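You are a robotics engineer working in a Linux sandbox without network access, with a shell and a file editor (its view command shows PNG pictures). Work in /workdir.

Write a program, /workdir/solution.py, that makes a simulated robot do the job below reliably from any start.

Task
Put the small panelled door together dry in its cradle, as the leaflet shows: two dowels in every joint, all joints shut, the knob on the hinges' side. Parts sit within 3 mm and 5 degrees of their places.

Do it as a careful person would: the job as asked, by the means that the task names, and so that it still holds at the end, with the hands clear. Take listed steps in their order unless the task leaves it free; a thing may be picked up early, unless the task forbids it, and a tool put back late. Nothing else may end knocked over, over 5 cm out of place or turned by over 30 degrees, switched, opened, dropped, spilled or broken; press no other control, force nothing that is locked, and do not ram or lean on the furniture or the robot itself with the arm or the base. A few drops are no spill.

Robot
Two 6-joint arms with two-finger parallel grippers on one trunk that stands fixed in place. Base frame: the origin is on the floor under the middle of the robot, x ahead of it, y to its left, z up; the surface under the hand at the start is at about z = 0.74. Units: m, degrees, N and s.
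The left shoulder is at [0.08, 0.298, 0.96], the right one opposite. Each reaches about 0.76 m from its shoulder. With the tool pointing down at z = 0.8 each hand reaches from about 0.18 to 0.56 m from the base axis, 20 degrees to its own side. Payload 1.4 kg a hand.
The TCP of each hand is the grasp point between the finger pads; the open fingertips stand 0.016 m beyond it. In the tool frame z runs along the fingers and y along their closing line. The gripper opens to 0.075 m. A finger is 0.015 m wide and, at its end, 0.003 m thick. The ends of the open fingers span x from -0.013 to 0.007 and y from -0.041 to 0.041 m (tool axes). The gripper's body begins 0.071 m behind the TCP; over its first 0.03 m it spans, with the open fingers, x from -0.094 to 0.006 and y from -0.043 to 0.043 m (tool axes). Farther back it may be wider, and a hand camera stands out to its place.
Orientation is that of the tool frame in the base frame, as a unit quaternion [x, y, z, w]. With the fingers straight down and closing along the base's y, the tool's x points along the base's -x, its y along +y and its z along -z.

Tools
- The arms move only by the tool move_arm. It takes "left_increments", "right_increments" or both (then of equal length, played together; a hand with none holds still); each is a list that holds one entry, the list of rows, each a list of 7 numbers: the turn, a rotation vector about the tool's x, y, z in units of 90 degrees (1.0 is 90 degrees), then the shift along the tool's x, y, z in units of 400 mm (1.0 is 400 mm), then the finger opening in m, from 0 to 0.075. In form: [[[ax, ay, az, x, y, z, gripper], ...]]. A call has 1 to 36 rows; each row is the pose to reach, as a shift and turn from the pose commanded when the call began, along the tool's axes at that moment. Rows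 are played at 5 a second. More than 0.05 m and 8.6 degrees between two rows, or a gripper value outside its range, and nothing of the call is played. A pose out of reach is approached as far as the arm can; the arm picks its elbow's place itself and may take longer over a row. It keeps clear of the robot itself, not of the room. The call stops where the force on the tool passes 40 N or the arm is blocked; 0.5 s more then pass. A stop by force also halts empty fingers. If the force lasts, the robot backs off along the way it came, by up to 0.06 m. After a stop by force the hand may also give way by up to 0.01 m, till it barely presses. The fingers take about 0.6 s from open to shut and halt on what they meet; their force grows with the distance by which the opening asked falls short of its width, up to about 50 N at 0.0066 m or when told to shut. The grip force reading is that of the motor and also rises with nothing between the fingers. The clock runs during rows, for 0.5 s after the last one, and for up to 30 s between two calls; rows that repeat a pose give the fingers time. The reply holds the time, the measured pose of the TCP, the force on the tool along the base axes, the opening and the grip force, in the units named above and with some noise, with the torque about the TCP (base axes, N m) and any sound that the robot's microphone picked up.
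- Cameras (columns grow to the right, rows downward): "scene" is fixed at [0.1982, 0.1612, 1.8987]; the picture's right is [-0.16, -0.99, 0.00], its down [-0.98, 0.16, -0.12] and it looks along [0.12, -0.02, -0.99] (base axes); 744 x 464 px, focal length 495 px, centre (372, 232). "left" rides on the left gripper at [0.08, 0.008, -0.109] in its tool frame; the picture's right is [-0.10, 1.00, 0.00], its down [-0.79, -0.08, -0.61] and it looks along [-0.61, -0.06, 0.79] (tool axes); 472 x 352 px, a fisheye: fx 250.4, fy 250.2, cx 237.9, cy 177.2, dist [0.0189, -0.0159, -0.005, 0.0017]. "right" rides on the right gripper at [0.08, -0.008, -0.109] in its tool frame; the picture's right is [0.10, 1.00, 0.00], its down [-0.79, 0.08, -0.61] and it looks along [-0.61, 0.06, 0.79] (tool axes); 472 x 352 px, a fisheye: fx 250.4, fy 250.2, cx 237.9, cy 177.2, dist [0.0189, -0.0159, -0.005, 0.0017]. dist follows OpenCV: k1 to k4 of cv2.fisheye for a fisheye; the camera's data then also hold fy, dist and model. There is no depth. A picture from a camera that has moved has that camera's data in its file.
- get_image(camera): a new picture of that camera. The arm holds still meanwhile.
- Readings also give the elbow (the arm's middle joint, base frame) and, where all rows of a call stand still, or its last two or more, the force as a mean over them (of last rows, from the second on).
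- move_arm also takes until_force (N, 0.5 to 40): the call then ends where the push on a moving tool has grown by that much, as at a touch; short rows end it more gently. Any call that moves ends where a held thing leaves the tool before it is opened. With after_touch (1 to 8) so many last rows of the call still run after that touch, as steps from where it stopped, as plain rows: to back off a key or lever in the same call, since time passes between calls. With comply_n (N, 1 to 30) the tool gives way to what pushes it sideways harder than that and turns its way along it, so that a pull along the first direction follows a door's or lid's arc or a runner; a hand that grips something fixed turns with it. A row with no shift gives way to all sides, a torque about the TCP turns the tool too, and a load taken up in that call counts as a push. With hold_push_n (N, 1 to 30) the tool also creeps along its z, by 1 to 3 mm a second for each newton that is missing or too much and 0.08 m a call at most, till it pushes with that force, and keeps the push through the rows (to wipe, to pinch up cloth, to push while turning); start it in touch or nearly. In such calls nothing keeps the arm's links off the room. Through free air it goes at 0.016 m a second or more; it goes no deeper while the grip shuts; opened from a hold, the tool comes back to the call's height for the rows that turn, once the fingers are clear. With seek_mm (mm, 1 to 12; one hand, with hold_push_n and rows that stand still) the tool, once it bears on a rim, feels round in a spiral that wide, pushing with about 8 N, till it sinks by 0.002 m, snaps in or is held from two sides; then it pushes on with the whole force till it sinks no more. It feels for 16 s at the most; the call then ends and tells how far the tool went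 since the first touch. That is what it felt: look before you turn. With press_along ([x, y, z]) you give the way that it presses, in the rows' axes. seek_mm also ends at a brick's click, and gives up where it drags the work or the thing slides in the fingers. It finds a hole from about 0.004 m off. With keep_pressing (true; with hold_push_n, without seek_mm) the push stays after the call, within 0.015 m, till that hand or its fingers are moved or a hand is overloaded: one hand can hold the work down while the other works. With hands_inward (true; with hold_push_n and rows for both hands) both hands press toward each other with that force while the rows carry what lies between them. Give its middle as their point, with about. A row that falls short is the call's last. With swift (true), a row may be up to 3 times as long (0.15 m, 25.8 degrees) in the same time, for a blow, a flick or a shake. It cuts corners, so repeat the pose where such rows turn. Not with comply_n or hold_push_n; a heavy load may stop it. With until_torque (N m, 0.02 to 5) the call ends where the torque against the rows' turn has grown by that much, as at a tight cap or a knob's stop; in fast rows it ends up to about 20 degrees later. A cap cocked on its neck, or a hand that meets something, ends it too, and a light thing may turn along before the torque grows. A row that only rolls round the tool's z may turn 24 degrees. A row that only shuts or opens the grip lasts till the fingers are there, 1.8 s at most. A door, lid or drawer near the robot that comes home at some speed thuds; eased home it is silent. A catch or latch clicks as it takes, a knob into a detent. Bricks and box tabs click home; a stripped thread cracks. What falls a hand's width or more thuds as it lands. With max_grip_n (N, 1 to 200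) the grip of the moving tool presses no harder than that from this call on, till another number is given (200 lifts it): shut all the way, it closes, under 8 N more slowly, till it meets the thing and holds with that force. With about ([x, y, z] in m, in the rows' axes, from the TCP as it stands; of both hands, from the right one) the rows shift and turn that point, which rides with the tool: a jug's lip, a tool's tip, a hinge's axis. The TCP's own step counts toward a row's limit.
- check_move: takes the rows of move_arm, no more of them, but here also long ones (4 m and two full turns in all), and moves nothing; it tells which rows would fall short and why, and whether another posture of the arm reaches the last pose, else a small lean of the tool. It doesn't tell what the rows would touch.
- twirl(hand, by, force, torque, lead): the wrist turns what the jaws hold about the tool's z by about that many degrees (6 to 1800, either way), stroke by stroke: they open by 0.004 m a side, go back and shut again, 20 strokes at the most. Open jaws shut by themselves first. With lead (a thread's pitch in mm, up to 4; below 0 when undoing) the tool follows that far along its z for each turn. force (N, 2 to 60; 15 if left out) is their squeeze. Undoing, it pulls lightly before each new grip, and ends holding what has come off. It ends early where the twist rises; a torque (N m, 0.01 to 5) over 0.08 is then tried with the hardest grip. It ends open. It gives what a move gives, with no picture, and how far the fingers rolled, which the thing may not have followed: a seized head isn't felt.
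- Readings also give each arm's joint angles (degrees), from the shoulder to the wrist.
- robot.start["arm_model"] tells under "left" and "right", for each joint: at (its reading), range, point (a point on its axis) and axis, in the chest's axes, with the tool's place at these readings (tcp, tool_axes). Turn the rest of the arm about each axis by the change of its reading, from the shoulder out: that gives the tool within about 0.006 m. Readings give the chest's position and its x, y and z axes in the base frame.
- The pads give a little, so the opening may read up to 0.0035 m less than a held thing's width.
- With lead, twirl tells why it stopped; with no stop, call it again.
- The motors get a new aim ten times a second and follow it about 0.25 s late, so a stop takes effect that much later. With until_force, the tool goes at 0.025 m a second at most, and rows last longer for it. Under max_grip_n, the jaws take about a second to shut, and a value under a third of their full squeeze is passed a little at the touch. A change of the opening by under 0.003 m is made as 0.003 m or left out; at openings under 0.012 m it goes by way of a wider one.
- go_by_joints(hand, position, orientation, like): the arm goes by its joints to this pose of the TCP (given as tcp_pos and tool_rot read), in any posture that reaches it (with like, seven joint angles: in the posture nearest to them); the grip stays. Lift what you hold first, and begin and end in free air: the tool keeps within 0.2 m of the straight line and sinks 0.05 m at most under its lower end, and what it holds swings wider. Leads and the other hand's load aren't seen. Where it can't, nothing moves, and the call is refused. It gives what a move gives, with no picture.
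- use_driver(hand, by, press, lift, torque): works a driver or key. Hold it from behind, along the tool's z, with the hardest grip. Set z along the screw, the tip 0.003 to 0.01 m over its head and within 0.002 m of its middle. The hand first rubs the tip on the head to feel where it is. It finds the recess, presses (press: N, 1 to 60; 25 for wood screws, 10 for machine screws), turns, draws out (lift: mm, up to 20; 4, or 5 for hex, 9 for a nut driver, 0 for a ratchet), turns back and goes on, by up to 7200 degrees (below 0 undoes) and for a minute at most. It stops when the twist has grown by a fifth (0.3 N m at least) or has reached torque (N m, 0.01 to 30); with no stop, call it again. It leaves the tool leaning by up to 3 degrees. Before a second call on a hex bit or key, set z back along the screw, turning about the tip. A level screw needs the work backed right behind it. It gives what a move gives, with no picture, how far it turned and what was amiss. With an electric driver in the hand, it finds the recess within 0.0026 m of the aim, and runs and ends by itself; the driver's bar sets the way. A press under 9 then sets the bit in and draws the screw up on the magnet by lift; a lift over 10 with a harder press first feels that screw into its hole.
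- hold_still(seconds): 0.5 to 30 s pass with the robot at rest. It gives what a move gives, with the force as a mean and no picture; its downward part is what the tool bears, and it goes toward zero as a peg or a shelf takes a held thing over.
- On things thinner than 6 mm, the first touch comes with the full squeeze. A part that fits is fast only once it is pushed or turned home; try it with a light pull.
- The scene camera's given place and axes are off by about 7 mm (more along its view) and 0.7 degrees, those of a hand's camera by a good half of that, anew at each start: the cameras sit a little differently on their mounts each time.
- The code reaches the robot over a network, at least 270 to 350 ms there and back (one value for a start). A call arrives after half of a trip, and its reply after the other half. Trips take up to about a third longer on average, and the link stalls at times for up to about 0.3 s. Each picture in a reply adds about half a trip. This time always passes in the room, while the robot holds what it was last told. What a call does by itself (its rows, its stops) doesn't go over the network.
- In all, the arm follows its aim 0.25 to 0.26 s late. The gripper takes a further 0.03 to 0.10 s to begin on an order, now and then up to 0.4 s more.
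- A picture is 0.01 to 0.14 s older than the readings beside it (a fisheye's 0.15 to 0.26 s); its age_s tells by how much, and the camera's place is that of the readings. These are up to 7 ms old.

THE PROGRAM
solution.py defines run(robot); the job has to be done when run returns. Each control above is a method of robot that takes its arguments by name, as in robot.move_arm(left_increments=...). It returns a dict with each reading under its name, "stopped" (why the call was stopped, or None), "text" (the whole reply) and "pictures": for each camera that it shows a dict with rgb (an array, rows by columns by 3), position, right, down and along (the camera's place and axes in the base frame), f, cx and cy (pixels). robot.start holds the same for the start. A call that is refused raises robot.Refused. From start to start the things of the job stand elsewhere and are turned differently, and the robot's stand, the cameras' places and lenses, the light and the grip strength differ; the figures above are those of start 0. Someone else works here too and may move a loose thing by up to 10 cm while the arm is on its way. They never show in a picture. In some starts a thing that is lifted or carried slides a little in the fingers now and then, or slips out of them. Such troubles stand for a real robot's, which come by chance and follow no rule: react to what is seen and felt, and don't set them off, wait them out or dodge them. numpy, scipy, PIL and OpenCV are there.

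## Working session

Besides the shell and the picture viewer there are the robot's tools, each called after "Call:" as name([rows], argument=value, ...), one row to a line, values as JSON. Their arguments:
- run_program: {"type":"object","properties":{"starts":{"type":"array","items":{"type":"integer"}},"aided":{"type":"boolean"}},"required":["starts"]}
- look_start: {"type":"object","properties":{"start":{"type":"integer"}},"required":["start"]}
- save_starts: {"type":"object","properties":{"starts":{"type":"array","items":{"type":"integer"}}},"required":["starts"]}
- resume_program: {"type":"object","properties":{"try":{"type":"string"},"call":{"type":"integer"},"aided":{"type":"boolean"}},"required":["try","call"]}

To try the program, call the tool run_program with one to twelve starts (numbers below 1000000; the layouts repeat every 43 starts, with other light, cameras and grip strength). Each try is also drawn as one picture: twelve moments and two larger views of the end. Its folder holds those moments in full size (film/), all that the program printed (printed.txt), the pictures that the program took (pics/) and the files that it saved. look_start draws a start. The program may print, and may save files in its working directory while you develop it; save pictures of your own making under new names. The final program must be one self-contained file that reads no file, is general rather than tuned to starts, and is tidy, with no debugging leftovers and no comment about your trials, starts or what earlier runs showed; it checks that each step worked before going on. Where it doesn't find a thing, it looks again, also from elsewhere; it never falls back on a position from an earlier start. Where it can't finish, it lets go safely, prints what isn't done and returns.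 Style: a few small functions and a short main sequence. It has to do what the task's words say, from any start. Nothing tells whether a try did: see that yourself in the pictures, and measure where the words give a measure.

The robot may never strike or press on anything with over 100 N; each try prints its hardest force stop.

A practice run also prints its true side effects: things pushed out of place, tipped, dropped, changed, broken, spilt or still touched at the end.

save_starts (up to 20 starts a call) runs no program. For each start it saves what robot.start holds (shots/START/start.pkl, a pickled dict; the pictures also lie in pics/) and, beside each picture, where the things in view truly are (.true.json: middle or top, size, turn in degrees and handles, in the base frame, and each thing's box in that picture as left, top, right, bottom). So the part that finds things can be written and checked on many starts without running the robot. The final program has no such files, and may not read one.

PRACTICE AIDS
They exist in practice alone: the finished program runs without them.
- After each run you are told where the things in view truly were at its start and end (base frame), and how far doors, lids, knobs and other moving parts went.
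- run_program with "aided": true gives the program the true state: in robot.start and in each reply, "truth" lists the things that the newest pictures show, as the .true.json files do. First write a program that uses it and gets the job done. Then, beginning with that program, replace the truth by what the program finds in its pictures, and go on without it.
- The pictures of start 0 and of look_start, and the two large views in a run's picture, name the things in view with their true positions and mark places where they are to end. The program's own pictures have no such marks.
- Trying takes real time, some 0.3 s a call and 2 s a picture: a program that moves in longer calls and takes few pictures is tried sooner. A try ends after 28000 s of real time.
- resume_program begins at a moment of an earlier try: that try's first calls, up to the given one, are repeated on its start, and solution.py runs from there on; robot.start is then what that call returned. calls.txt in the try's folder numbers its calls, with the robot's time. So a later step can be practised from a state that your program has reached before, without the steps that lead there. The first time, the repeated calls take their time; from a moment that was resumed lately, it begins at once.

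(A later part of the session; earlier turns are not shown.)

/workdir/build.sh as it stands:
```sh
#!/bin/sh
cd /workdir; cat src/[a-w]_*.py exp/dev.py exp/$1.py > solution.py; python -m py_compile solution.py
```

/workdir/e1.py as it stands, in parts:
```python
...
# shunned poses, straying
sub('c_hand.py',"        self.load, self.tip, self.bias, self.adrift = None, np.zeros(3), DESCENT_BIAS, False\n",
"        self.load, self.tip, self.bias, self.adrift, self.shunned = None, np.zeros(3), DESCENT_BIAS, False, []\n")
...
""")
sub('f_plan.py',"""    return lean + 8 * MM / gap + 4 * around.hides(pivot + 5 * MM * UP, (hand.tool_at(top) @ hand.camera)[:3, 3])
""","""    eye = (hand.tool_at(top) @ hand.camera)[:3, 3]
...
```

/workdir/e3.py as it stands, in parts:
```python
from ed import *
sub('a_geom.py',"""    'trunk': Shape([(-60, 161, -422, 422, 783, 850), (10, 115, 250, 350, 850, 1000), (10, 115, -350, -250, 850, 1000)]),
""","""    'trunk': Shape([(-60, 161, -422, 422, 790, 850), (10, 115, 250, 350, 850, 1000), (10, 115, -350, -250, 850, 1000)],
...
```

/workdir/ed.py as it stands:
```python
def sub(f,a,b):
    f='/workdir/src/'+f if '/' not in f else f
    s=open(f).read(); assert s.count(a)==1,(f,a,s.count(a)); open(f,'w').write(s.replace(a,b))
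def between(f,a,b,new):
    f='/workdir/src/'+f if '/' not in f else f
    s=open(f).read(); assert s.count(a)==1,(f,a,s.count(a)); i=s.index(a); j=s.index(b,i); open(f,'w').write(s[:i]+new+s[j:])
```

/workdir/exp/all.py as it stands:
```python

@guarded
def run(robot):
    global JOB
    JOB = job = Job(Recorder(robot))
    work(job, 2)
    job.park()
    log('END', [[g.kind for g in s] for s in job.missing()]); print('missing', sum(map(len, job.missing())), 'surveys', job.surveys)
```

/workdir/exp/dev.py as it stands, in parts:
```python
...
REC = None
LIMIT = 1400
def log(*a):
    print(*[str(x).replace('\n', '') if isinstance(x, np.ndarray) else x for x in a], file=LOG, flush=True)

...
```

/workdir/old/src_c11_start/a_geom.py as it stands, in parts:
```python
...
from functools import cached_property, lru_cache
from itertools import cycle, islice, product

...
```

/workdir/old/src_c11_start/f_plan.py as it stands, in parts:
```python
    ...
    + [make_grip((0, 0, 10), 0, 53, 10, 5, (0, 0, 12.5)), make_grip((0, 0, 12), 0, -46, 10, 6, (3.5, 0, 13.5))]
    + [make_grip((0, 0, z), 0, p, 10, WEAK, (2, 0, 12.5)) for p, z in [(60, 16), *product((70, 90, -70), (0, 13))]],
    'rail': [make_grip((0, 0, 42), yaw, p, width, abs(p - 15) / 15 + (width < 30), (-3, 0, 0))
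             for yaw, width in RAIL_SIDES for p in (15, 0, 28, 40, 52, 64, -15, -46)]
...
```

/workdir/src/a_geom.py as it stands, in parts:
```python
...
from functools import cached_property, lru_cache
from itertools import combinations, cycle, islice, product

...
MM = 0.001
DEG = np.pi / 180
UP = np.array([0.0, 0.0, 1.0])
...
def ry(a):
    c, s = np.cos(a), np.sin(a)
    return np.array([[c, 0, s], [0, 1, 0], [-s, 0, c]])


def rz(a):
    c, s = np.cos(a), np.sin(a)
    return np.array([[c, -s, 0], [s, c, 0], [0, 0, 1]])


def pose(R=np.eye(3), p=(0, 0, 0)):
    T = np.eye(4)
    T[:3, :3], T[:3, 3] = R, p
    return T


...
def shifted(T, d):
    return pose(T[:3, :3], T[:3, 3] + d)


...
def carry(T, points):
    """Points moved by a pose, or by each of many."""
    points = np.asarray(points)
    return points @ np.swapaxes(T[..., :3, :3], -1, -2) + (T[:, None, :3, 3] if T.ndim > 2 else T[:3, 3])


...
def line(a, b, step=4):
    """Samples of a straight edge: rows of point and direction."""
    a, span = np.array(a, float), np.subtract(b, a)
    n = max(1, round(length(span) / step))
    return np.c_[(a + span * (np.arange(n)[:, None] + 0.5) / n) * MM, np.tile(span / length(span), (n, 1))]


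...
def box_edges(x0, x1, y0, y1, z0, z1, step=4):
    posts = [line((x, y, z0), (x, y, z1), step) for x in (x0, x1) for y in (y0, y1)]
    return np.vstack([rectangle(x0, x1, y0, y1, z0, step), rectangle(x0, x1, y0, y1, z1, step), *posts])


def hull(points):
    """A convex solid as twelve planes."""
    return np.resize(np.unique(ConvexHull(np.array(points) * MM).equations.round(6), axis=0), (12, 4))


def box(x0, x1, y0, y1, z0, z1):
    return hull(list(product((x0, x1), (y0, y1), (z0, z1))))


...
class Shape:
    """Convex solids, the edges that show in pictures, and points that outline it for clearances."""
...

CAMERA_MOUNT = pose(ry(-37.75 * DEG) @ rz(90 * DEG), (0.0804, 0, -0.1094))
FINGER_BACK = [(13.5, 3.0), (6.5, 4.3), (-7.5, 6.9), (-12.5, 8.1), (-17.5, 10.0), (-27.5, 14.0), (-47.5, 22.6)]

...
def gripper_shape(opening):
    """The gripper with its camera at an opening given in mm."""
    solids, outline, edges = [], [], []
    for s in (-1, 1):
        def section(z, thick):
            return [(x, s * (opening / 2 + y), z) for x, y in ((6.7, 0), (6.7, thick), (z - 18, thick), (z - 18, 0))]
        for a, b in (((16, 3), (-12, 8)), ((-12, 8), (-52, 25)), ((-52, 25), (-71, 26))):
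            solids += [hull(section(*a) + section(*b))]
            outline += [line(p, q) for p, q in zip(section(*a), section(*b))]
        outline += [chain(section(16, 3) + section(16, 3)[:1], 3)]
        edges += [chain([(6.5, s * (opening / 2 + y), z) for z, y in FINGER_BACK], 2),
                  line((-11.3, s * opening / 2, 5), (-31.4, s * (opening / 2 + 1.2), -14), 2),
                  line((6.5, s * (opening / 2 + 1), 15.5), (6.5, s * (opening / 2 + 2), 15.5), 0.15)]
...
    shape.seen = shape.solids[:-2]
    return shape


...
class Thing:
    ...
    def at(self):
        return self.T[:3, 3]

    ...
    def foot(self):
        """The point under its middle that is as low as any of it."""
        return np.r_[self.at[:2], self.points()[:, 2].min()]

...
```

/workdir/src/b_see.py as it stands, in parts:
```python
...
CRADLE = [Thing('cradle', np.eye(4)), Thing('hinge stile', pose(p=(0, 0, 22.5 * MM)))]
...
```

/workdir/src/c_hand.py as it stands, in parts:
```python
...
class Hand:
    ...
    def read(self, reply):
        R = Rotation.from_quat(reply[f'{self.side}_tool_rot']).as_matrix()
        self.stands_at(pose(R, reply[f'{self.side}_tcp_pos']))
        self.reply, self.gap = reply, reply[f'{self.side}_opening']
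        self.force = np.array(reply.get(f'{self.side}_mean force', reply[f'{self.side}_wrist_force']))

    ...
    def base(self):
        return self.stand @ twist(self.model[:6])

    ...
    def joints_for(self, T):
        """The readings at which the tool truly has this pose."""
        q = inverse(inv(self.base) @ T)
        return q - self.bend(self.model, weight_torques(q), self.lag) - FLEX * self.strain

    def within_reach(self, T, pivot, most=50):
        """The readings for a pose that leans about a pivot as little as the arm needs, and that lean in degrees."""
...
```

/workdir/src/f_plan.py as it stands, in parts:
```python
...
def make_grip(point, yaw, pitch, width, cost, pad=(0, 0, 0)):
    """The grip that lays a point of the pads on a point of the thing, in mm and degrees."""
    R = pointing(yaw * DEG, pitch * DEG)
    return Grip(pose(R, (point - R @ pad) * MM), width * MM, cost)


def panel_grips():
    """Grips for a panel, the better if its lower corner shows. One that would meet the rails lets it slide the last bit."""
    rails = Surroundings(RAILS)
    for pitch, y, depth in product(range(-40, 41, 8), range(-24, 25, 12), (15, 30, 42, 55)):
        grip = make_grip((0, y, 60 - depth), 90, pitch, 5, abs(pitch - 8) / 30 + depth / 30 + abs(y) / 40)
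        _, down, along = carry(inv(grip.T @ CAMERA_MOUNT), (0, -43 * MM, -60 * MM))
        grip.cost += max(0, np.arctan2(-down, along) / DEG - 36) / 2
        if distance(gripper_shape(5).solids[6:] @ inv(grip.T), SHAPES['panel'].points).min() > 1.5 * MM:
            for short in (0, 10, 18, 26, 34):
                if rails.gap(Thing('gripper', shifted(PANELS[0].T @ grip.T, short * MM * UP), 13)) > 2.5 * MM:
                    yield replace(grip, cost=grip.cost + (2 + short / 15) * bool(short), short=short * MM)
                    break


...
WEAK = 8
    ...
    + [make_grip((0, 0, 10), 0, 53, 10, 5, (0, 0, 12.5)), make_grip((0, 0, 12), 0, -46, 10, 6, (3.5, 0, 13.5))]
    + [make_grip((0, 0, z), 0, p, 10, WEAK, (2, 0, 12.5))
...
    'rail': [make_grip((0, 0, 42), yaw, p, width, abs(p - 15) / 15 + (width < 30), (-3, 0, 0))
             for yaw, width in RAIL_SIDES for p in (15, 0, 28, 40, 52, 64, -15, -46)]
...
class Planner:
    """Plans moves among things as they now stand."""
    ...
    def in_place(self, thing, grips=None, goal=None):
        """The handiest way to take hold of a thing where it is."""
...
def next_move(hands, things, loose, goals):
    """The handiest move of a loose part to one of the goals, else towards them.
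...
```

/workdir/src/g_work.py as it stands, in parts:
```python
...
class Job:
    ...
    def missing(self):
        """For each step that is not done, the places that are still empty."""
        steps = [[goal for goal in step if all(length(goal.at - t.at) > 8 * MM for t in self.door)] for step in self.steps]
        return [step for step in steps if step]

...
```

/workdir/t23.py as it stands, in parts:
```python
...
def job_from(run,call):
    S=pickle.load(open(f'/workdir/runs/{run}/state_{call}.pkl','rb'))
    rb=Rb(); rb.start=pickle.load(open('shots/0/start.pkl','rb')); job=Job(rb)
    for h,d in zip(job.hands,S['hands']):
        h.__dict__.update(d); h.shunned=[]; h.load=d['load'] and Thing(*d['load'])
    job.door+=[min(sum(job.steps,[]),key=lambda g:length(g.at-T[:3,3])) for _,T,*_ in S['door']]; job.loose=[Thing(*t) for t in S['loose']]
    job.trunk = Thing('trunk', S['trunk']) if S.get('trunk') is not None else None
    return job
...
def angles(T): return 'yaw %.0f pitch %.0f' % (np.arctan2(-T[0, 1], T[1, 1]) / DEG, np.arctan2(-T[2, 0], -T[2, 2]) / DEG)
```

View /workdir/v/m.png

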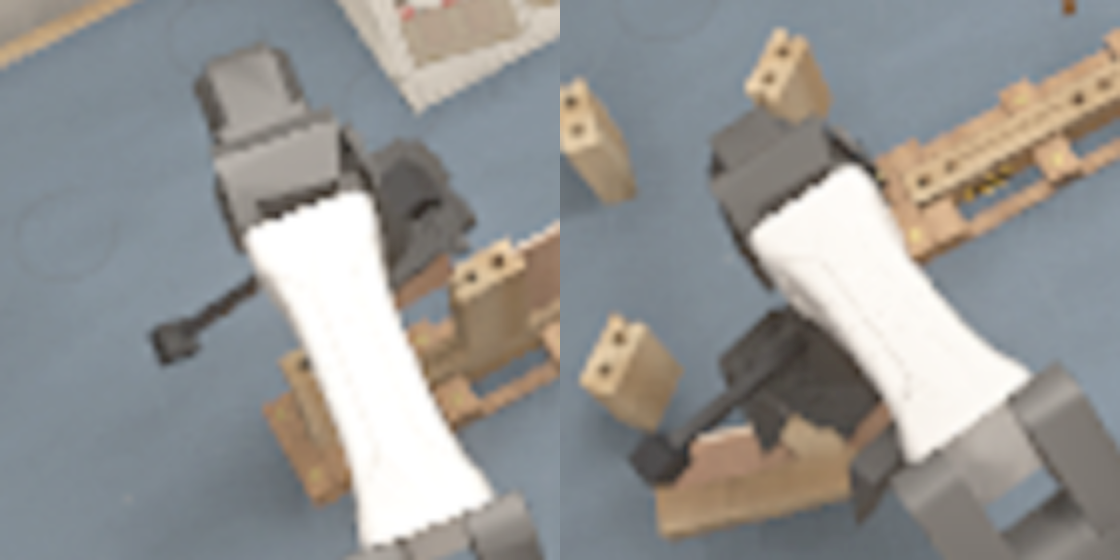

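```bash
cd /workdir; cat > e4.py <<'E'
from ed import *
sub('c_hand.py',"CAMERA_MOUNT = pose(ry(-37.75 * DEG) @ rz(90 * DEG), (0.0804, 0, -0.1094))\n","")
sub('a_geom.py',"FINGER_BACK = ","CAMERA_MOUNT = pose(ry(-37.75 * DEG) @ rz(90 * DEG), (0.0804, 0, -0.1094))\nFINGER_BACK = ")
between('a_geom.py',"    boxes = [(-94, 7,","    shape.seen","""    boxes = [(-94, 7, -45, 45, -101, -66), (-90, 0, -45, 45, -210, -101), (0, 80, -14, 14, -145, -113)]
    camera = carry(CAMERA_MOUNT, np.array(list(product((-22, 22), (-13, 13), (-28, 1)))) * MM) / MM
    outline += [box_edges(*b, step=9) for b in boxes] + [line(a, b, 9) for a, b in combinations(camera, 2)]
    shape = Shape([], edges, solids + [box(*b) for b in boxes] + [hull(camera)], outline)
""")
sub('a_geom.py',"from itertools import cycle","from itertools import combinations, cycle")
sub('f_plan.py',"""    + [make_grip((0, 0, z), 0, p, 10, WEAK, (2, 0, 12.5)) for p, z in [(60, 16), *product((70, 90, -70), (0, 13))]],
""","""    + [make_grip((0, 0, z), 0, p, 10, WEAK, (2, 0, 12.5))
       for p, z in [*product(range(42, 63, 3), [16]), *product((70, 90, -70), (0, 13))]],
""")
E
python e4.py; cat > t50.py <<'E'
from t23 import *
for run in ('042_start52','042_start69','042_start79','042_start81','042_start75'):
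    c=min(int(f.split('_')[-1][:-4]) for f in glob.glob(f'runs/{run}/state_*.pkl')); job=job_from(run,c)
    out=[]
    for y,dy in ((-49,-50),):
        H=job.hands
        by=np.mean([h.base[1,3] for h in H]); 
        for h in H: h.stand=shifted(h.stand,(0,-.07-by,0))
        t=Thing('dowel',pose(p=(.139,-.049,.02))); P=Planner(H,[*CRADLE,t]+[k for k in job.loose if k.kind=='leaflet'][:0])
        m=P.in_place(t); out.append((round(m.cost,1),m.hand and (m.hand.side,angles(m.start),(m.hand.joints_for(m.start)/DEG).round()[2])))
    job=job_from(run,c); P=Planner(job.hands,job.things)
    print(run,'layout3:',out,[((t.at/MM).round()[:2].tolist(),round(m.cost,1),m.hand and angles(m.start)) for t in job.loose if t.kind=='dowel' and (m:=P.in_place(t)).cost>5])
E
OMP_NUM_THREADS=1 python t50.py | sed 's/np.float64//g'
```

```text
042_start52 layout3: [((11.4), ('left', 'yaw -60 pitch 60', (-54.0)))] [([126.0, -149.0], (6.9), 'yaw 27 pitch 53')]
042_start69 layout3: [((11.6), ('left', 'yaw -60 pitch 60', (-55.0)))] [([124.0, -144.0], (7.3), 'yaw 34 pitch 53')]
042_start79 layout3: [((12.7), ('right', 'yaw 60 pitch 60', (-54.0)))] [([123.0, -101.0], (6.6), 'yaw -4 pitch 53')]
042_start81 layout3: [(inf, None)] []
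042_start75 layout3: [(inf, None)] [([-63.0, -122.0], (13.1), 'yaw 2 pitch 20')]
```

```bash
cd /workdir; sed -i 's/range(42, 63, 3)/range(42, 64, 3)/' src/f_plan.py; cat > t51.py <<'E'
from t23 import *
for run in ('042_start69','042_start79','042_start81','042_start75','042_start54','042_start52'):
    cs=sorted(int(f.split('_')[-1][:-4]) for f in glob.glob(f'runs/{run}/state_*.pkl'))
    job=next(j for c in cs if len((j:=job_from(run,c)).door)==11); t0=time.time()
    for k in range(2):
        m=next_move(job.hands,job.things,job.loose,job.missing()[0]); h=m.hand
        print(run,h.side,m.goal.at[1],angles(m.end),m.grip.T[:3,3]/MM,m.grip.short,'%.1f'%m.cost,[float(h.within_reach(shifted(m.end,(116-d)*MM*UP),m.goal.foot()+(116-d)*MM*UP)[1]) for d in (0,12,26,45)],'%.0fs'%(time.time()-t0))
        job.loose.remove(m.thing); job.door.append(m.goal)
E
OMP_NUM_THREADS=1 python t51.py; sed -i 's/range(-40, 41, 8), range(-24/range(-40, 57, 8), range(-24/' src/f_plan.py;  OMP_NUM_THREADS=1 python t51.py
```

```text
042_start69 left -0.0625 yaw 90 pitch -40 [ 0. 12. 45.] 0.026000000000000002 12.9 [0.5, 0.0, 0.0, 0.0] 5s
042_start69 left 0.0625 yaw -90 pitch 24 [0. 0. 5.] 0.0 13.5 [4.5, 3.0, 2.0, 0.0] 6s
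042_start79 left -0.0625 yaw 90 pitch -40 [ 0.  0. 45.] 0.026000000000000002 12.8 [1.0, 0.0, 0.0, 0.0] 6s
042_start79 left 0.0625 yaw -90 pitch 24 [0. 0. 5.] 0.0 15.0 [5.0, 3.5, 2.5, 1.0] 7s
042_start81 left -0.0625 yaw 90 pitch -40 [ 0.  0. 45.] 0.026000000000000002 15.0 [2.0, 1.0, 0.0, 0.0] 5s
042_start81 left 0.0625 yaw -90 pitch 24 [0. 0. 5.] 0.0 17.0 [6.0, 4.5, 3.5, 2.0] 6s
042_start75 right -0.0625 yaw 90 pitch 32 [ 0.  0. 18.] 0.0 15.6 [5.5, 4.0, 3.0, 1.5] 4s
042_start75 left 0.0625 yaw 90 pitch -40 [ 0. 24. 45.] 0.026000000000000002 21.2 [4.5, 3.5, 2.5, 1.5] 4s
042_start54 left -0.0625 yaw 90 pitch -32 [ 0. 12. 45.] 0.026000000000000002 11.1 [0.0, 0.0, 0.0, 0.0] 5s
042_start54 left 0.0625 yaw -90 pitch 32 [ 0.  0. 18.] 0.0 7.0 [0.0, 0.0, 0.0, 0.0] 6s
042_start52 left -0.0625 yaw 90 pitch -40 [ 0.  0. 45.] 0.026000000000000002 11.5 [0.0, 0.0, 0.0, 0.0] 7s
042_start52 left 0.0625 yaw -90 pitch 24 [0. 0. 5.] 0.0 13.9 [4.5, 3.0, 1.5, 0.0] 9s
042_start69 left -0.0625 yaw 90 pitch -40 [ 0. 12. 45.] 0.026000000000000002 12.9 [0.5, 0.0, 0.0, 0.0] 5s
042_start69 left 0.0625 yaw -90 pitch 24 [0. 0. 5.] 0.0 13.5 [4.5, 3.0, 2.0, 0.0] 6s
042_start79 left -0.0625 yaw 90 pitch -40 [ 0.  0. 45.] 0.026000000000000002 12.8 [1.0, 0.0, 0.0, 0.0] 5s
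042_start79 left 0.0625 yaw -90 pitch 24 [0. 0. 5.] 0.0 15.0 [5.0, 3.5, 2.5, 1.0] 7s
042_start81 left -0.0625 yaw 90 pitch -40 [ 0.  0. 45.] 0.026000000000000002 15.0 [2.0, 1.0, 0.0, 0.0] 4s
042_start81 left 0.0625 yaw -90 pitch 24 [0. 0. 5.] 0.0 17.0 [6.0, 4.5, 3.5, 2.0] 5s
042_start75 right -0.0625 yaw 90 pitch 32 [ 0.  0. 18.] 0.0 15.6 [5.5, 4.0, 3.0, 1.5] 3s
042_start75 left 0.0625 yaw 90 pitch -40 [ 0. 24. 45.] 0.026000000000000002 21.2 [4.5, 3.5, 2.5, 1.5] 4s
042_start54 left -0.0625 yaw 90 pitch -32 [ 0. 12. 45.] 0.026000000000000002 11.1 [0.0, 0.0, 0.0, 0.0] 5s
042_start54 left 0.0625 yaw -90 pitch 32 [ 0.  0. 18.] 0.0 7.0 [0.0, 0.0, 0.0, 0.0] 6s
042_start52 left -0.0625 yaw 90 pitch -40 [ 0.  0. 45.] 0.026000000000000002 11.5 [0.0, 0.0, 0.0, 0.0] 7s
042_start52 left 0.0625 yaw -90 pitch 24 [0. 0. 5.] 0.0 13.9 [4.5, 3.0, 1.5, 0.0] 9s
```

```bash
cd /workdir; sed -i 's/range(-40, 57, 8), range(-24/range(-40, 41, 8), range(-24/' src/f_plan.py; sed -i 's/^LIMIT = 1400/LIMIT = 1600/' exp/dev.py; sed -i 's/work(job, 2)/work(job, 4)/' exp/all.py; ./build.sh all; python -m pyflakes solution.py 2>/dev/null | head
cp -r src old/src_c11a
```

```text
(no output)
```

Call:
run_program(starts=[89,96,99,103,105,108,111,113,114,116,119,121], aided=true)

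```text
start 89: the program ran to its end; ended at 3030 s after 1586 calls; force stops 0; side effects: none; picture: runs/044_start89/film.png
truly, at the start (base frame, m): knob stile middle [0.464, -0.348, 0.762], turned 90.0 degrees; end rail middle [0.387, 0.203, 0.795], turned -126.0 degrees; twin-grooved rail middle [0.734, 0.209, 0.795], turned 97.0 degrees; end rail middle [0.342, 0.426, 0.795], turned -70.0 degrees; plywood door panel middle [0.509, 0.44, 0.806], turned -115.0 degrees; plywood door panel middle [0.458, 0.331, 0.806], turned -115.0 degrees; fluted dowel middle [0.468, 0.114, 0.76], turned 88.0 degrees; fluted dowel middle [0.387, 0.054, 0.76], turned -69.0 degrees; fluted dowel middle [0.666, -0.416, 0.76], turned -170.0 degrees; fluted dowel middle [0.441, -0.115, 0.76], turned 161.0 degrees; fluted dowel middle [0.684, 0.019, 0.76], turned 98.0 degrees; fluted dowel middle [0.347, -0.044, 0.76], turned 126.0 degrees; fluted dowel middle [0.483, -0.153, 0.76], turned 109.0 degrees; fluted dowel middle [0.631, -0.426, 0.76], turned -46.0 degrees; fluted dowel middle [0.543, -0.346, 0.769], turned 34.0 degrees; fluted dowel middle [0.39, -0.004, 0.76], turned 4.0 degrees
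truly, at the end (base frame, m): knob stile middle [0.464, -0.348, 0.762], turned 90.0 degrees; end rail middle [0.545, 0.194, 0.84], turned -90.0 degrees; twin-grooved rail middle [0.545, 0.069, 0.84], turned 91.0 degrees; end rail middle [0.545, -0.056, 0.84], turned 89.0 degrees; plywood door panel middle [0.545, 0.132, 0.839], turned 90.0 degrees; plywood door panel middle [0.545, 0.006, 0.839], turned 90.0 degrees; fluted dowel middle [0.546, 0.058, 0.894], turned -91.0 degrees; fluted dowel middle [0.545, 0.08, 0.894], turned 149.0 degrees; fluted dowel middle [0.684, 0.019, 0.76], turned 98.0 degrees; fluted dowel middle [0.545, 0.205, 0.894], turned 166.0 degrees; fluted dowel middle [0.545, -0.045, 0.894], turned 118.0 degrees; fluted dowel middle [0.545, -0.067, 0.894], turned -17.0 degrees; slotted block middle [0.477, 0.388, 0.754], turned -115.0 degrees
Trouble: the end rail does not go in.
Trouble: things round the panel are not where they were.
Trouble: no dowel is within reach.
Trouble: no dowel is within reach.
Trouble: no dowel is within reach.
missing 2 surveys 5

start 96: the program ran to its end; ended at 1690 s after 895 calls; force stops 0; side effects: none; picture: runs/044_start96/film.png
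truly, at the start (base frame, m): knob stile middle [0.258, 0.063, 0.762], turned -93.0 degrees; end rail middle [0.545, 0.304, 0.795], turned -116.0 degrees; twin-grooved rail middle [0.495, 0.444, 0.795], turned 57.0 degrees; end rail middle [0.618, 0.415, 0.795], turned 118.0 degrees; plywood door panel middle [0.403, 0.593, 0.806], turned -91.0 degrees; plywood door panel middle [0.4, 0.473, 0.806], turned -91.0 degrees; fluted dowel middle [0.314, 0.145, 0.76], turned 178.0 degrees; fluted dowel middle [0.574, 0.191, 0.76], turned 157.0 degrees; fluted dowel middle [0.546, 0.062, 0.76], turned -2.0 degrees; fluted dowel middle [0.366, 0.135, 0.76], turned 39.0 degrees; fluted dowel middle [0.404, -0.242, 0.76], turned -159.0 degrees; fluted dowel middle [0.359, -0.162, 0.76], turned 151.0 degrees; fluted dowel middle [0.313, 0.062, 0.76], turned -136.0 degrees; fluted dowel middle [0.267, -0.138, 0.76], turned -128.0 degrees; fluted dowel middle [0.364, -0.206, 0.76], turned 81.0 degrees; fluted dowel middle [0.671, 0.166, 0.76], turned 100.0 degrees
truly, at the end (base frame, m): knob stile middle [0.433, 0.22, 0.918], turned -90.0 degrees; end rail middle [0.444, 0.345, 0.84], turned -90.0 degrees; twin-grooved rail middle [0.444, 0.22, 0.84], turned 91.0 degrees; end rail middle [0.444, 0.095, 0.84], turned 90.0 degrees; plywood door panel middle [0.444, 0.158, 0.839], turned 90.0 degrees; plywood door panel middle [0.444, 0.283, 0.839], turned 90.0 degrees; wide top board middle [0.267, -0.677, 0.764], turned -90.0 degrees; slotted block middle [0.4, 0.533, 0.754], turned -92.0 degrees; narrow top board middle [0.267, -0.781, 0.764], turned -90.0 degrees; long board rest middle [0.267, -0.775, 0.75], turned -90.0 degrees; shelf board middle [0.385, -0.7,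 0.763], turned -90.0 degrees
missing 0 surveys 1

start 99: the program ran to its end; ended at 1784 s after 963 calls; force stops 0; side effects: none; picture: runs/044_start99/film.png
truly, at the start (base frame, m): knob stile middle [0.354, -0.04, 0.762], turned -81.0 degrees; end rail middle [0.289, 0.284, 0.795], turned -18.0 degrees; twin-grooved rail middle [0.566, 0.472, 0.795], turned 131.0 degrees; end rail middle [0.554, 0.357, 0.795], turned 118.0 degrees; plywood door panel middle [0.392, 0.378, 0.806], turned -93.0 degrees; plywood door panel middle [0.386, 0.258, 0.806], turned -93.0 degrees; fluted dowel middle [0.34, -0.297, 0.76], turned 63.0 degrees; fluted dowel middle [0.427, -0.182, 0.76], turned -161.0 degrees; fluted dowel middle [0.474, -0.133, 0.76], turned 153.0 degrees; fluted dowel middle [0.652, -0.182, 0.76], turned 144.0 degrees; fluted dowel middle [0.26, -0.179, 0.76], turned -1.0 degrees; fluted dowel middle [0.661, -0.043, 0.76], turned -170.0 degrees; fluted dowel middle [0.295, -0.261, 0.76], turned -139.0 degrees; fluted dowel middle [0.44, -0.022, 0.76], turned 53.0 degrees; fluted dowel middle [0.646, 0.018, 0.76], turned 93.0 degrees; fluted dowel middle [0.609, -0.055, 0.76], turned -164.0 degrees
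truly, at the end (base frame, m): knob stile middle [0.484, 0.069, 0.918], turned -90.0 degrees; end rail middle [0.494, 0.194, 0.84], turned -91.0 degrees; twin-grooved rail middle [0.494, 0.069, 0.84], turned 91.0 degrees; end rail middle [0.495, -0.056, 0.84], turned 90.0 degrees; plywood door panel middle [0.495, 0.132, 0.839], turned 90.0 degrees; plywood door panel middle [0.495, 0.007, 0.839], turned 90.0 degrees; slotted block middle [0.389, 0.318, 0.754], turned -93.0 degrees; wide top board middle [0.317, -0.827, 0.764], turned -90.0 degrees
missing 0 surveys 1

start 103: the program ran to its end; ended at 2084 s after 1049 calls; force stops 0; side effects: none; picture: runs/044_start103/film.png
truly, at the start (base frame, m): knob stile middle [0.254, -0.091, 0.762], turned -83.0 degrees; end rail middle [0.251, 0.42, 0.795], turned 49.0 degrees; twin-grooved rail middle [0.484, 0.092, 0.795], turned 93.0 degrees; end rail middle [0.601, 0.115, 0.795], turned -166.0 degrees; plywood door panel middle [0.342, 0.448, 0.806], turned -93.0 degrees; plywood door panel middle [0.336, 0.328, 0.806], turned -93.0 degrees; fluted dowel middle [0.484, 0.027, 0.76], turned 22.0 degrees; fluted dowel middle [0.181, -0.284, 0.76], turned -32.0 degrees; fluted dowel middle [0.326, -0.278, 0.76], turned -49.0 degrees; fluted dowel middle [0.327, -0.118, 0.76], turned 57.0 degrees; fluted dowel middle [0.318, -0.026, 0.76], turned -146.0 degrees; fluted dowel middle [0.289, -0.387, 0.76], turned 90.0 degrees; fluted dowel middle [0.542, -0.11, 0.76], turned -77.0 degrees; fluted dowel middle [0.419, -0.426, 0.76], turned -82.0 degrees; fluted dowel middle [0.47, -0.047, 0.76], turned 145.0 degrees; fluted dowel middle [0.335, -0.199, 0.76], turned 126.0 degrees
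truly, at the end (base frame, m): knob stile middle [0.383, 0.069, 0.918], turned -90.0 degrees; end rail middle [0.394, 0.194, 0.84], turned -89.0 degrees; twin-grooved rail middle [0.394, 0.069, 0.84], turned 90.0 degrees; end rail middle [0.394, -0.056, 0.84], turned 90.0 degrees; plywood door panel middle [0.394, 0.006, 0.839], turned 90.0 degrees; plywood door panel middle [0.394, 0.131, 0.839], turned 90.0 degrees; slotted block middle [0.339, 0.388, 0.754], turned -93.0 degrees; wide top board middle [0.217, -0.827, 0.764], turned -90.0 degrees; dowel holder middle [0.415, -0.255, 0.751], turned -90.0 degrees
Trouble: the right arm does not follow.
Trouble: the right arm does not follow.
missing 0 surveys 3

start 105: the program ran to its end; ended at 2657 s after 1250 calls; force stops 0; side effects: none; picture: runs/044_start105/film.png
truly, at the start (base frame, m): knob stile middle [0.204, -0.232, 0.762], turned -81.0 degrees; end rail middle [0.228, 0.231, 0.795], turned -160.0 degrees; twin-grooved rail middle [0.574, 0.037, 0.795], turned -53.0 degrees; end rail middle [0.568, 0.298, 0.795], turned -49.0 degrees; plywood door panel middle [0.341, 0.428, 0.806], turned -57.0 degrees; plywood door panel middle [0.407, 0.328, 0.806], turned -57.0 degrees; fluted dowel middle [0.507, -0.03, 0.76], turned 101.0 degrees; fluted dowel middle [0.277, -0.058, 0.76], turned 111.0 degrees; fluted dowel middle [0.471, -0.013, 0.76], turned -170.0 degrees; fluted dowel middle [0.463, -0.084, 0.76], turned -115.0 degrees; fluted dowel middle [0.316, -0.314, 0.76], turned -24.0 degrees; fluted dowel middle [0.488, -0.273, 0.76], turned 76.0 degrees; fluted dowel middle [0.405, -0.464, 0.76], turned -163.0 degrees; fluted dowel middle [0.496, 0.035, 0.76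], turned -172.0 degrees; fluted dowel middle [0.453, -0.168, 0.76], turned -155.0 degrees; fluted dowel middle [0.526, -0.214, 0.76], turned 86.0 degrees
truly, at the end (base frame, m): knob stile middle [0.204, -0.232, 0.762], turned -81.0 degrees; end rail middle [0.394, -0.105, 0.84], turned 89.0 degrees; twin-grooved rail middle [0.394, 0.02, 0.84], turned -90.0 degrees; end rail middle [0.537, -0.372, 0.752], turned 171.0 degrees; plywood door panel middle [0.395, 0.082, 0.839], turned -90.0 degrees; plywood door panel middle [0.395, -0.044, 0.839], turned -90.0 degrees; fluted dowel middle [0.395, 0.156, 0.784], turned 121.0 degrees; fluted dowel middle [0.54, -0.427, 0.752], turned -9.0 degrees; fluted dowel middle [0.394, 0.009, 0.894], turned 134.0 degrees; fluted dowel middle [0.394, 0.031, 0.894], turned -62.0 degrees; fluted dowel middle [0.395, 0.134, 0.784], turned -135.0 degrees; fluted dowel middle [0.394, -0.095, 0.894], turned 149.0 degrees; fluted dowel middle [0.511, -0.332, 0.76], turned -113.0 degrees; fluted dowel middle [0.394, -0.117, 0.894], turned 162.0 degrees; slotted block middle [0.374, 0.378, 0.754], turned -57.0 degrees; dowel holder middle [0.415, -0.305, 0.751], turned -90.0 degrees
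Trouble: the end rail has slipped from the fingers.
Trouble: the right arm does not follow.
Trouble: a part has come out of the door.
Trouble: things round the dowel are not where they were.
Trouble: the fingers missed the dowel.
missing 3 surveys 5

start 108: the program ran to its end; ended at 1885 s after 1028 calls; force stops 0; side effects: none; picture: runs/044_start108/film.png
truly, at the start (base frame, m): knob stile middle [0.333, -0.071, 0.762], turned -93.0 degrees; end rail middle [0.539, 0.623, 0.795], turned 87.0 degrees; twin-grooved rail middle [0.618, 0.197, 0.795], turned -166.0 degrees; end rail middle [0.437, 0.476, 0.795], turned 101.0 degrees; plywood door panel middle [0.286, 0.465, 0.806], turned -84.0 degrees; plywood door panel middle [0.298, 0.346, 0.806], turned -84.0 degrees; fluted dowel middle [0.568, 0.191, 0.76], turned 128.0 degrees; fluted dowel middle [0.35, 0.181, 0.76], turned -60.0 degrees; fluted dowel middle [0.41, 0.064, 0.76], turned -94.0 degrees; fluted dowel middle [0.265, -0.115, 0.76], turned 117.0 degrees; fluted dowel middle [0.625, -0.081, 0.76], turned -98.0 degrees; fluted dowel middle [0.442, -0.062, 0.76], turned -71.0 degrees; fluted dowel middle [0.624, -0.2, 0.76], turned 16.0 degrees; fluted dowel middle [0.415, -0.008, 0.76], turned -179.0 degrees; fluted dowel middle [0.598, 0.092, 0.76], turned -151.0 degrees; fluted dowel middle [0.666, -0.314, 0.76], turned -64.0 degrees
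truly, at the end (base frame, m): knob stile middle [0.483, 0.169, 0.918], turned -90.0 degrees; end rail middle [0.494, 0.044, 0.84], turned 90.0 degrees; twin-grooved rail middle [0.494, 0.169, 0.84], turned 90.0 degrees; end rail middle [0.495, 0.294, 0.84], turned -90.0 degrees; plywood door panel middle [0.494, 0.231, 0.839], turned 90.0 degrees; plywood door panel middle [0.494, 0.106, 0.839], turned 90.0 degrees; slotted block middle [0.292, 0.406, 0.754], turned -84.0 degrees; wide top board middle [0.317, -0.727, 0.764], turned -90.0 degrees
missing 0 surveys 1

start 111: the program ran to its end; ended at 1577 s after 836 calls; force stops 0; side effects: none; picture: runs/044_start111/film.png
truly, at the start (base frame, m): knob stile middle [0.276, -0.174, 0.762], turned -85.0 degrees; end rail middle [0.599, 0.124, 0.795], turned -17.0 degrees; twin-grooved rail middle [0.553, 0.265, 0.795], turned 71.0 degrees; end rail middle [0.637, 0.462, 0.795], turned 170.0 degrees; plywood door panel middle [0.461, 0.484, 0.806], turned -119.0 degrees; plywood door panel middle [0.403, 0.379, 0.806], turned -119.0 degrees; fluted dowel middle [0.263, 0.046, 0.76], turned 158.0 degrees; fluted dowel middle [0.356, 0.038, 0.76], turned 18.0 degrees; fluted dowel middle [0.593, -0.146, 0.76], turned 127.0 degrees; fluted dowel middle [0.478, -0.051, 0.766], turned -18.0 degrees; fluted dowel middle [0.62, 0.062, 0.76], turned 104.0 degrees; fluted dowel middle [0.513, -0.441, 0.76], turned 95.0 degrees; fluted dowel middle [0.546, -0.099, 0.76], turned -93.0 degrees; fluted dowel middle [0.315, -0.389, 0.76], turned 125.0 degrees; fluted dowel middle [0.28, 0.123, 0.76], turned 90.0 degrees; fluted dowel middle [0.347, -0.172, 0.76], turned -37.0 degrees
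truly, at the end (base frame, m): knob stile middle [0.434, 0.07, 0.918], turned -90.0 degrees; end rail middle [0.445, 0.195, 0.84], turned -90.0 degrees; twin-grooved rail middle [0.445, 0.07, 0.84], turned 90.0 degrees; end rail middle [0.445, -0.055, 0.84], turned 90.0 degrees; plywood door panel middle [0.445, 0.007, 0.839], turned 90.0 degrees; plywood door panel middle [0.445, 0.133, 0.839], turned 90.0 degrees; slotted block middle [0.432, 0.432, 0.754], turned -119.0 degrees; wide top board middle [0.267, -0.827, 0.764], turned -90.0 degrees
missing 0 surveys 1

start 113: the program ran to its end; ended at 2482 s after 1215 calls; force stops 0; side effects: none; picture: runs/044_start113/film.png
truly, at the start (base frame, m): knob stile middle [0.37, 0.0, 0.762], turned -90.0 degrees; end rail middle [0.637, 0.24, 0.795], turned 148.0 degrees; twin-grooved rail middle [0.362, 0.605, 0.795], turned 127.0 degrees; end rail middle [0.622, 0.381, 0.795], turned 9.0 degrees; plywood door panel middle [0.309, 0.444, 0.806], turned -82.0 degrees; plywood door panel middle [0.326, 0.325, 0.806], turned -82.0 degrees; fluted dowel middle [0.586, 0.143, 0.76], turned -167.0 degrees; fluted dowel middle [0.618, 0.088, 0.76], turned 63.0 degrees; fluted dowel middle [0.565, 0.219, 0.76], turned 140.0 degrees; fluted dowel middle [0.642, -0.177, 0.76], turned -175.0 degrees; fluted dowel middle [0.435, -0.12, 0.76], turned 47.0 degrees; fluted dowel middle [0.582, -0.046, 0.76], turned 169.0 degrees; fluted dowel middle [0.609, -0.121, 0.76], turned -139.0 degrees; fluted dowel middle [0.531, 0.104, 0.766], turned -157.0 degrees; fluted dowel middle [0.432, -0.019, 0.76], turned -146.0 degrees; fluted dowel middle [0.327, 0.18, 0.76], turned 79.0 degrees
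truly, at the end (base frame, m): knob stile middle [0.37, 0.0, 0.762], turned -90.0 degrees; end rail middle [0.428, -0.057, 0.752], turned -174.0 degrees; twin-grooved rail middle [0.495, 0.17, 0.84], turned 90.0 degrees; end rail middle [0.495, 0.295, 0.84], turned -89.0 degrees; plywood door panel middle [0.495, 0.233, 0.839], turned 90.0 degrees; plywood door panel middle [0.495, 0.108, 0.839], turned 90.0 degrees; fluted dowel middle [0.445, -0.11, 0.752], turned 8.0 degrees; fluted dowel middle [0.434, -0.123, 0.76], turned 32.0 degrees; fluted dowel middle [0.495, 0.034, 0.784], turned -154.0 degrees; fluted dowel middle [0.609, -0.121, 0.76], turned -139.0 degrees; fluted dowel middle [0.495, 0.305, 0.894], turned -106.0 degrees; fluted dowel middle [0.495, 0.159, 0.894], turned 29.0 degrees; fluted dowel middle [0.495, 0.056, 0.785], turned -119.0 degrees; fluted dowel middle [0.495, 0.181, 0.894], turned 75.0 degrees; slotted block middle [0.317, 0.385, 0.754], turned -81.0 degrees; wide top board middle [0.317, -0.727, 0.764], turned -90.0 degrees
Trouble: the dowel has strayed from its place.
Trouble: things round the end rail are not where they were.
Trouble: a part has come out of the door.
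Trouble: things round the end rail are not where they were.
Trouble: things round the end rail are not where they were.
missing 4 surveys 5

start 114: the program ran to its end; ended at 1626 s after 847 calls; force stops 0; side effects: none; picture: runs/044_start114/film.png
truly, at the start (base frame, m): knob stile middle [0.32, -0.007, 0.762], turned -98.0 degrees; end rail middle [0.383, 0.595, 0.795], turned -134.0 degrees; twin-grooved rail middle [0.585, 0.507, 0.795], turned -141.0 degrees; end rail middle [0.662, 0.587, 0.795], turned 90.0 degrees; plywood door panel middle [0.361, 0.487, 0.806], turned -107.0 degrees; plywood door panel middle [0.327, 0.372, 0.806], turned -107.0 degrees; fluted dowel middle [0.464, 0.156, 0.766], turned 144.0 degrees; fluted dowel middle [0.426, 0.046, 0.76], turned -162.0 degrees; fluted dowel middle [0.396, -0.061, 0.76], turned 6.0 degrees; fluted dowel middle [0.659, 0.039, 0.76], turned 170.0 degrees; fluted dowel middle [0.576, 0.013, 0.76], turned -19.0 degrees; fluted dowel middle [0.417, -0.205, 0.76], turned -140.0 degrees; fluted dowel middle [0.593, -0.137, 0.76], turned -145.0 degrees; fluted dowel middle [0.597, 0.086, 0.76], turned -171.0 degrees; fluted dowel middle [0.573, -0.37, 0.76], turned -36.0 degrees; fluted dowel middle [0.425, -0.031, 0.76], turned -151.0 degrees
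truly, at the end (base frame, m): knob stile middle [0.484, 0.171, 0.918], turned -90.0 degrees; end rail middle [0.495, 0.295, 0.84], turned -90.0 degrees; twin-grooved rail middle [0.495, 0.17, 0.84], turned 90.0 degrees; end rail middle [0.494, 0.045, 0.84], turned 90.0 degrees; plywood door panel middle [0.495, 0.233, 0.839], turned 90.0 degrees; plywood door panel middle [0.495, 0.108, 0.839], turned 90.0 degrees; slotted block middle [0.343, 0.429, 0.754], turned -107.0 degrees; wide top board middle [0.317, -0.727, 0.764], turned -90.0 degrees; narrow top board middle [0.317, -0.831, 0.764], turned -90.0 degrees; long board rest middle [0.317, -0.825, 0.75], turned -90.0 degrees
missing 0 surveys 1

start 116: the program ran to its end; ended at 1668 s after 882 calls; force stops 0; side effects: none; picture: runs/044_start116/film.png
truly, at the start (base frame, m): knob stile middle [0.245, -0.095, 0.762], turned 82.0 degrees; end rail middle [0.422, 0.442, 0.795], turned -170.0 degrees; twin-grooved rail middle [0.242, 0.167, 0.795], turned -66.0 degrees; end rail middle [0.465, 0.542, 0.795], turned -68.0 degrees; plywood door panel middle [0.283, 0.459, 0.806], turned -122.0 degrees; plywood door panel middle [0.22, 0.357, 0.806], turned -122.0 degrees; fluted dowel middle [0.319, 0.038, 0.76], turned -83.0 degrees; fluted dowel middle [0.325, 0.088, 0.76], turned 107.0 degrees; fluted dowel middle [0.308, 0.205, 0.76], turned 75.0 degrees; fluted dowel middle [0.513, 0.134, 0.76], turned -49.0 degrees; fluted dowel middle [0.523, -0.084, 0.76], turned 73.0 degrees; fluted dowel middle [0.453, -0.304, 0.76], turned -105.0 degrees; fluted dowel middle [0.501, 0.091, 0.76], turned -144.0 degrees; fluted dowel middle [0.485, 0.208, 0.76], turned 91.0 degrees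; fluted dowel middle [0.308, 0.172, 0.76], turned -69.0 degrees; fluted dowel middle [0.516, -0.128, 0.76], turned -124.0 degrees
truly, at the end (base frame, m): knob stile middle [0.383, 0.171, 0.917], turned -90.0 degrees; end rail middle [0.394, 0.046, 0.84], turned 90.0 degrees; twin-grooved rail middle [0.394, 0.171, 0.84], turned -90.0 degrees; end rail middle [0.394, 0.296, 0.84], turned -89.0 degrees; plywood door panel middle [0.394, 0.109, 0.839], turned 90.0 degrees; plywood door panel middle [0.394, 0.234, 0.839], turned 90.0 degrees; slotted block middle [0.252, 0.408, 0.754], turned -122.0 degrees; wide top board middle [0.217, -0.727, 0.764], turned -90.0 degrees; shelf board middle [0.335, -0.75, 0.763], turned -90.0 degrees; narrow top board middle [0.217, -0.83, 0.764], turned -90.0 degrees; long board rest middle [0.217, -0.825, 0.75], turned -90.0 degrees
missing 0 surveys 1

start 119: the program ran to its end; ended at 1704 s after 900 calls; force stops 0; side effects: none; picture: runs/044_start119/film.png
truly, at the start (base frame, m): knob stile middle [0.262, -0.133, 0.762], turned -101.0 degrees; end rail middle [0.552, 0.207, 0.795], turned -14.0 degrees; twin-grooved rail middle [0.352, 0.102, 0.795], turned -127.0 degrees; end rail middle [0.595, 0.255, 0.795], turned 8.0 degrees; plywood door panel middle [0.311, 0.463, 0.806], turned -55.0 degrees; plywood door panel middle [0.379, 0.364, 0.806], turned -55.0 degrees; fluted dowel middle [0.363, -0.144, 0.76], turned 113.0 degrees; fluted dowel middle [0.301, 0.102, 0.76], turned -158.0 degrees; fluted dowel middle [0.393, -0.201, 0.76], turned -56.0 degrees; fluted dowel middle [0.359, 0.027, 0.76], turned 82.0 degrees; fluted dowel middle [0.337, -0.09, 0.76], turned -83.0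 degrees; fluted dowel middle [0.512, -0.049, 0.76], turned 176.0 degrees; fluted dowel middle [0.56, -0.317, 0.76], turned -99.0 degrees; fluted dowel middle [0.576, -0.355, 0.76], turned 172.0 degrees; fluted dowel middle [0.387, -0.294, 0.76], turned -175.0 degrees; fluted dowel middle [0.474, -0.439, 0.76], turned -107.0 degrees
truly, at the end (base frame, m): knob stile middle [0.434, 0.07, 0.917], turned -90.0 degrees; end rail middle [0.445, -0.055, 0.84], turned 91.0 degrees; twin-grooved rail middle [0.444, 0.07, 0.84], turned -90.0 degrees; end rail middle [0.444, 0.195, 0.84], turned -90.0 degrees; plywood door panel middle [0.445, 0.133, 0.839], turned -90.0 degrees; plywood door panel middle [0.445, 0.008, 0.839], turned -90.0 degrees; slotted block middle [0.344, 0.413, 0.754], turned -55.0 degrees; wide top board middle [0.267, -0.827, 0.764], turned -90.0 degrees
missing 0 surveys 1

start 121: the program ran to its end; ended at 2530 s after 1182 calls; force stops 0; side effects: none; picture: runs/044_start121/film.png
truly, at the start (base frame, m): knob stile middle [0.208, -0.189, 0.762], turned -85.0 degrees; end rail middle [0.277, 0.126, 0.795], turned 132.0 degrees; twin-grooved rail middle [0.46, 0.512, 0.795], turned 48.0 degrees; end rail middle [0.525, 0.197, 0.795], turned -75.0 degrees; plywood door panel middle [0.217, 0.396, 0.806], turned -68.0 degrees; plywood door panel middle [0.263, 0.284, 0.806], turned -68.0 degrees; fluted dowel middle [0.268, -0.277, 0.76], turned -49.0 degrees; fluted dowel middle [0.216, 0.049, 0.76], turned -84.0 degrees; fluted dowel middle [0.282, -0.048, 0.76], turned -4.0 degrees; fluted dowel middle [0.296, -0.231, 0.76], turned 20.0 degrees; fluted dowel middle [0.427, 0.003, 0.766], turned 3.0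 degrees; fluted dowel middle [0.309, -0.146, 0.76], turned -89.0 degrees; fluted dowel middle [0.487, -0.052, 0.76], turned -154.0 degrees; fluted dowel middle [0.209, -0.011, 0.76], turned 116.0 degrees; fluted dowel middle [0.268, -0.367, 0.76], turned 63.0 degrees; fluted dowel middle [0.463, -0.02, 0.76], turned -146.0 degrees
truly, at the end (base frame, m): knob stile middle [0.208, -0.189, 0.762], turned -85.0 degrees; end rail middle [0.404, -0.063, 0.848], turned 88.0 degrees; twin-grooved rail middle [0.418, -0.154, 0.752], turned 94.0 degrees; end rail middle [0.402, 0.195, 0.841], turned -90.0 degrees; plywood door panel middle [0.402, 0.133, 0.839], turned 90.0 degrees; plywood door panel middle [0.477, 0.014, 0.758], turned -91.0 degrees; fluted dowel middle [0.394, 0.059, 0.784], turned -30.0 degrees; fluted dowel middle [0.282, -0.048, 0.76], turned -4.0 degrees; fluted dowel middle [0.411, -0.06, 0.902], turned 58.0 degrees; fluted dowel middle [0.409, 0.206, 0.896], turned -52.0 degrees; fluted dowel middle [0.411, -0.081, 0.9], turned 149.0 degrees; fluted dowel middle [0.394, 0.081, 0.785], turned -94.0 degrees; fluted dowel middle [0.483, -0.138, 0.753], turned -96.0 degrees; fluted dowel middle [0.472, -0.161, 0.752], turned -86.0 degrees; slotted block middle [0.24, 0.34, 0.754], turned -68.0 degrees; dowel holder middle [0.402, -0.291, 0.751], turned -87.0 degrees
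Trouble: the right arm does not follow.
Trouble: the door does not show as it should.
Trouble: the door does not show as it should.
Trouble: the door does not show as it should.
Trouble: the door does not show as it should.
missing 3 surveys 5
```

```bash
cd /workdir
cat > lastmove.py <<'E'
import sys,re
txt=open(f'runs/{sys.argv[1]}/log.txt').read(); n=int(sys.argv[2]) if len(sys.argv)>2 else 1
for blk in [b for b in re.split(r'\n(?=(?:AGAIN )?MOVE)',txt)[1:] if 'TROUBLE' in b][:n]:
    for l in blk.split('\n'):
        if l.startswith(('    ','  sight','  locate','  seat','  hover')): continue
        print(l[:140])
        if l.startswith('TROUBLE'): break
E
for s in 105 113 121; do echo "#### $s"; python lastmove.py 044_start$s 1 | cut -c1-125 | head -42; done
```

```text
#### 105
MOVE @360 left end rail [-167.   211.5   55. ] yaw -70 pitch 15 -> [  0. 125. 100.] yaw -0 pitch 15 cost 1.6
  truth new 365 middle rail [394.  19. 840.] -90.0 0
  shades end rail [86.   8.1]
  shut 49.5 [ 0.  -0.  -0.5  0.1  0.1  0.1]
  load [ 0.3  0.   0.5 -0.   0.3 -0. ] 0.77 161
   !! 376 stopped in row 5 (left hand): the held thing left the tool; the commanded pose is now the measured one []
  trouble in a move: the end rail has slipped from the fingers
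TROUBLE the end rail has slipped from the fingers @ 376
#### 113
MOVE @744 left dowel [ -60.5 -289.8   20.5] yaw -57 pitch 32 -> [   0. -114.  155.] yaw -45 pitch 32 cost 5.6
  truth new 748 dowel [495. 159. 894.] 30.0 0
  shut 8.5 [-0.  -0.5 -1.8 -0.1 -0.  -0.2]
  load [ 0.7 -0.   0.7 -0.   0.  -0. ] 0.89 27
  load [-0.1  0.1  0.1  0.   0.1  0. ] 0.84 26
  load [-0. -0.  0. -0.  0. -0.] 0.85 26
  load [ 0.   0.1  0.1  0.  -0.   0. ] 0.71 26
  press 7 0 [ 1.1 -1.8 22.6] [-0.4 -0.6 -0.1] [ 0.9 -0.5  6.8]
  press 3 0 [ 0.4 -1.4 22.2] [-0.1 -0.2 -0.2] [-1.4  0.2  1.5]
  touch [ 0.3 -1.4  0.3] -0.54 0.4
  press 0 0 [-0.2 -0.3 19.1] [0.1 0.2 0.1] [ 1.  -0.7  0.1]
  truth new 781 end rail [439. -60. 763.] -169.0 90
  truth new 781 dowel [ 459. -111.  768.] 13.0 90
  load [-0.1  0.   0.1  0.   0.2  0. ] 0.82 26
  truth new 784 end rail [429. -62. 752.] -175.0 90
  truth new 784 dowel [ 444. -115.  752.] 7.0 91
  load [-0. -0. -0. -0.  0. -0.] 0.85 26
  load [-0. -0.  0. -0.  0. -0.] 0.81 26
  press 7 0 [-23.5  13.7  -9.4] [3.5 6.2 0.3] [-2.3  1.2 -0.2]
  trouble in a move: the dowel has strayed from its place
  set down 0 [-0.1 -1.3  0.2 -0.5 -0.2  0.1]
TROUBLE the dowel has strayed from its place @ 819
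#### 121
MOVE @723 right dowel [  95.5 -190.8   20.8] yaw 28 pitch 20 -> [  0.  11. 155.] yaw 75 pitch 20 cost 3.3
  shut 8.4 [-0.4 -1.3 -1.  -0.2 -0.  -0.1]
  load [0.6 0.1 0.6 0.1 0.3 0. ] 0.89 28
  load [-0.1 -0.1  0.2 -0.   0.4 -0. ] 0.79 26
  load [ 0.1 -0.1  0.  -0.  -0.  -0. ] 0.74 25
  load [-0. -0. -0. -0. -0. -0.] 0.74 22
  press 7 0 [ 1.5  1.3 21.4] [ 0.2 -0.2  0.1] [-0.1 -0.1  6.2]
  press 13 12 [ 1.1  0.9 21.6] [ 0.2 -0.2 -0.3] [-2.8 -3.9  5. ]
  press 3 0 [-1.3 -1.8 17.5] [-0.5  0.3 -0.2] [-2.7 -2.9 -0.2]
  touch [-1.1 -1.9 -2.1] -0.69 -2.7
  press 0 0 [-1.5 -1.1 17.4] [-0.3  0.2 -0.1] [1.4 1.3 0.4]
  truth new 760 end rail [381. -55. 841.] 91.0 14
  truth new 760 end rail [380. 199. 842.] -92.0 15
  truth new 760 panel [379. 137. 840.] 89.0 15
  truth new 760 panel [381.   7. 838.] -90.0 14
  truth new 760 dowel [368. -44. 894.] 61.0 14
  truth new 760 dowel [366. 214. 895.] -54.0 15
  truth new 760 dowel [368. -66. 894.] 150.0 14
  load [-0.1 -0.  -0.6 -0.  -0.1  0. ] 0.33 24
  truth new 763 dowel [390. -44. 894.] 59.0 2
  truth new 763 dowel [389. 207. 896.] -50.0 3
  truth new 763 dowel [390. -66. 894.] 149.0 2
  load [ 0.  -0.2  0.  -0.   0.  -0. ] 0.28 25
  SLID [ 0.1  0.2 26.2  0.  -0.3  0. ] 0.46
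  load [0. 0. 0. 0. 0. 0.] 0.09 11
  SLID [-0.   0.   0.5 -0.   0.2  0. ] 0.46
  trouble in a move: the right arm does not follow
   !! 777 stopped in row 11 (right hand): the arm was blocked; the commanded pose is now the measured one []
TROUBLE the right arm does not follow @ 786
```

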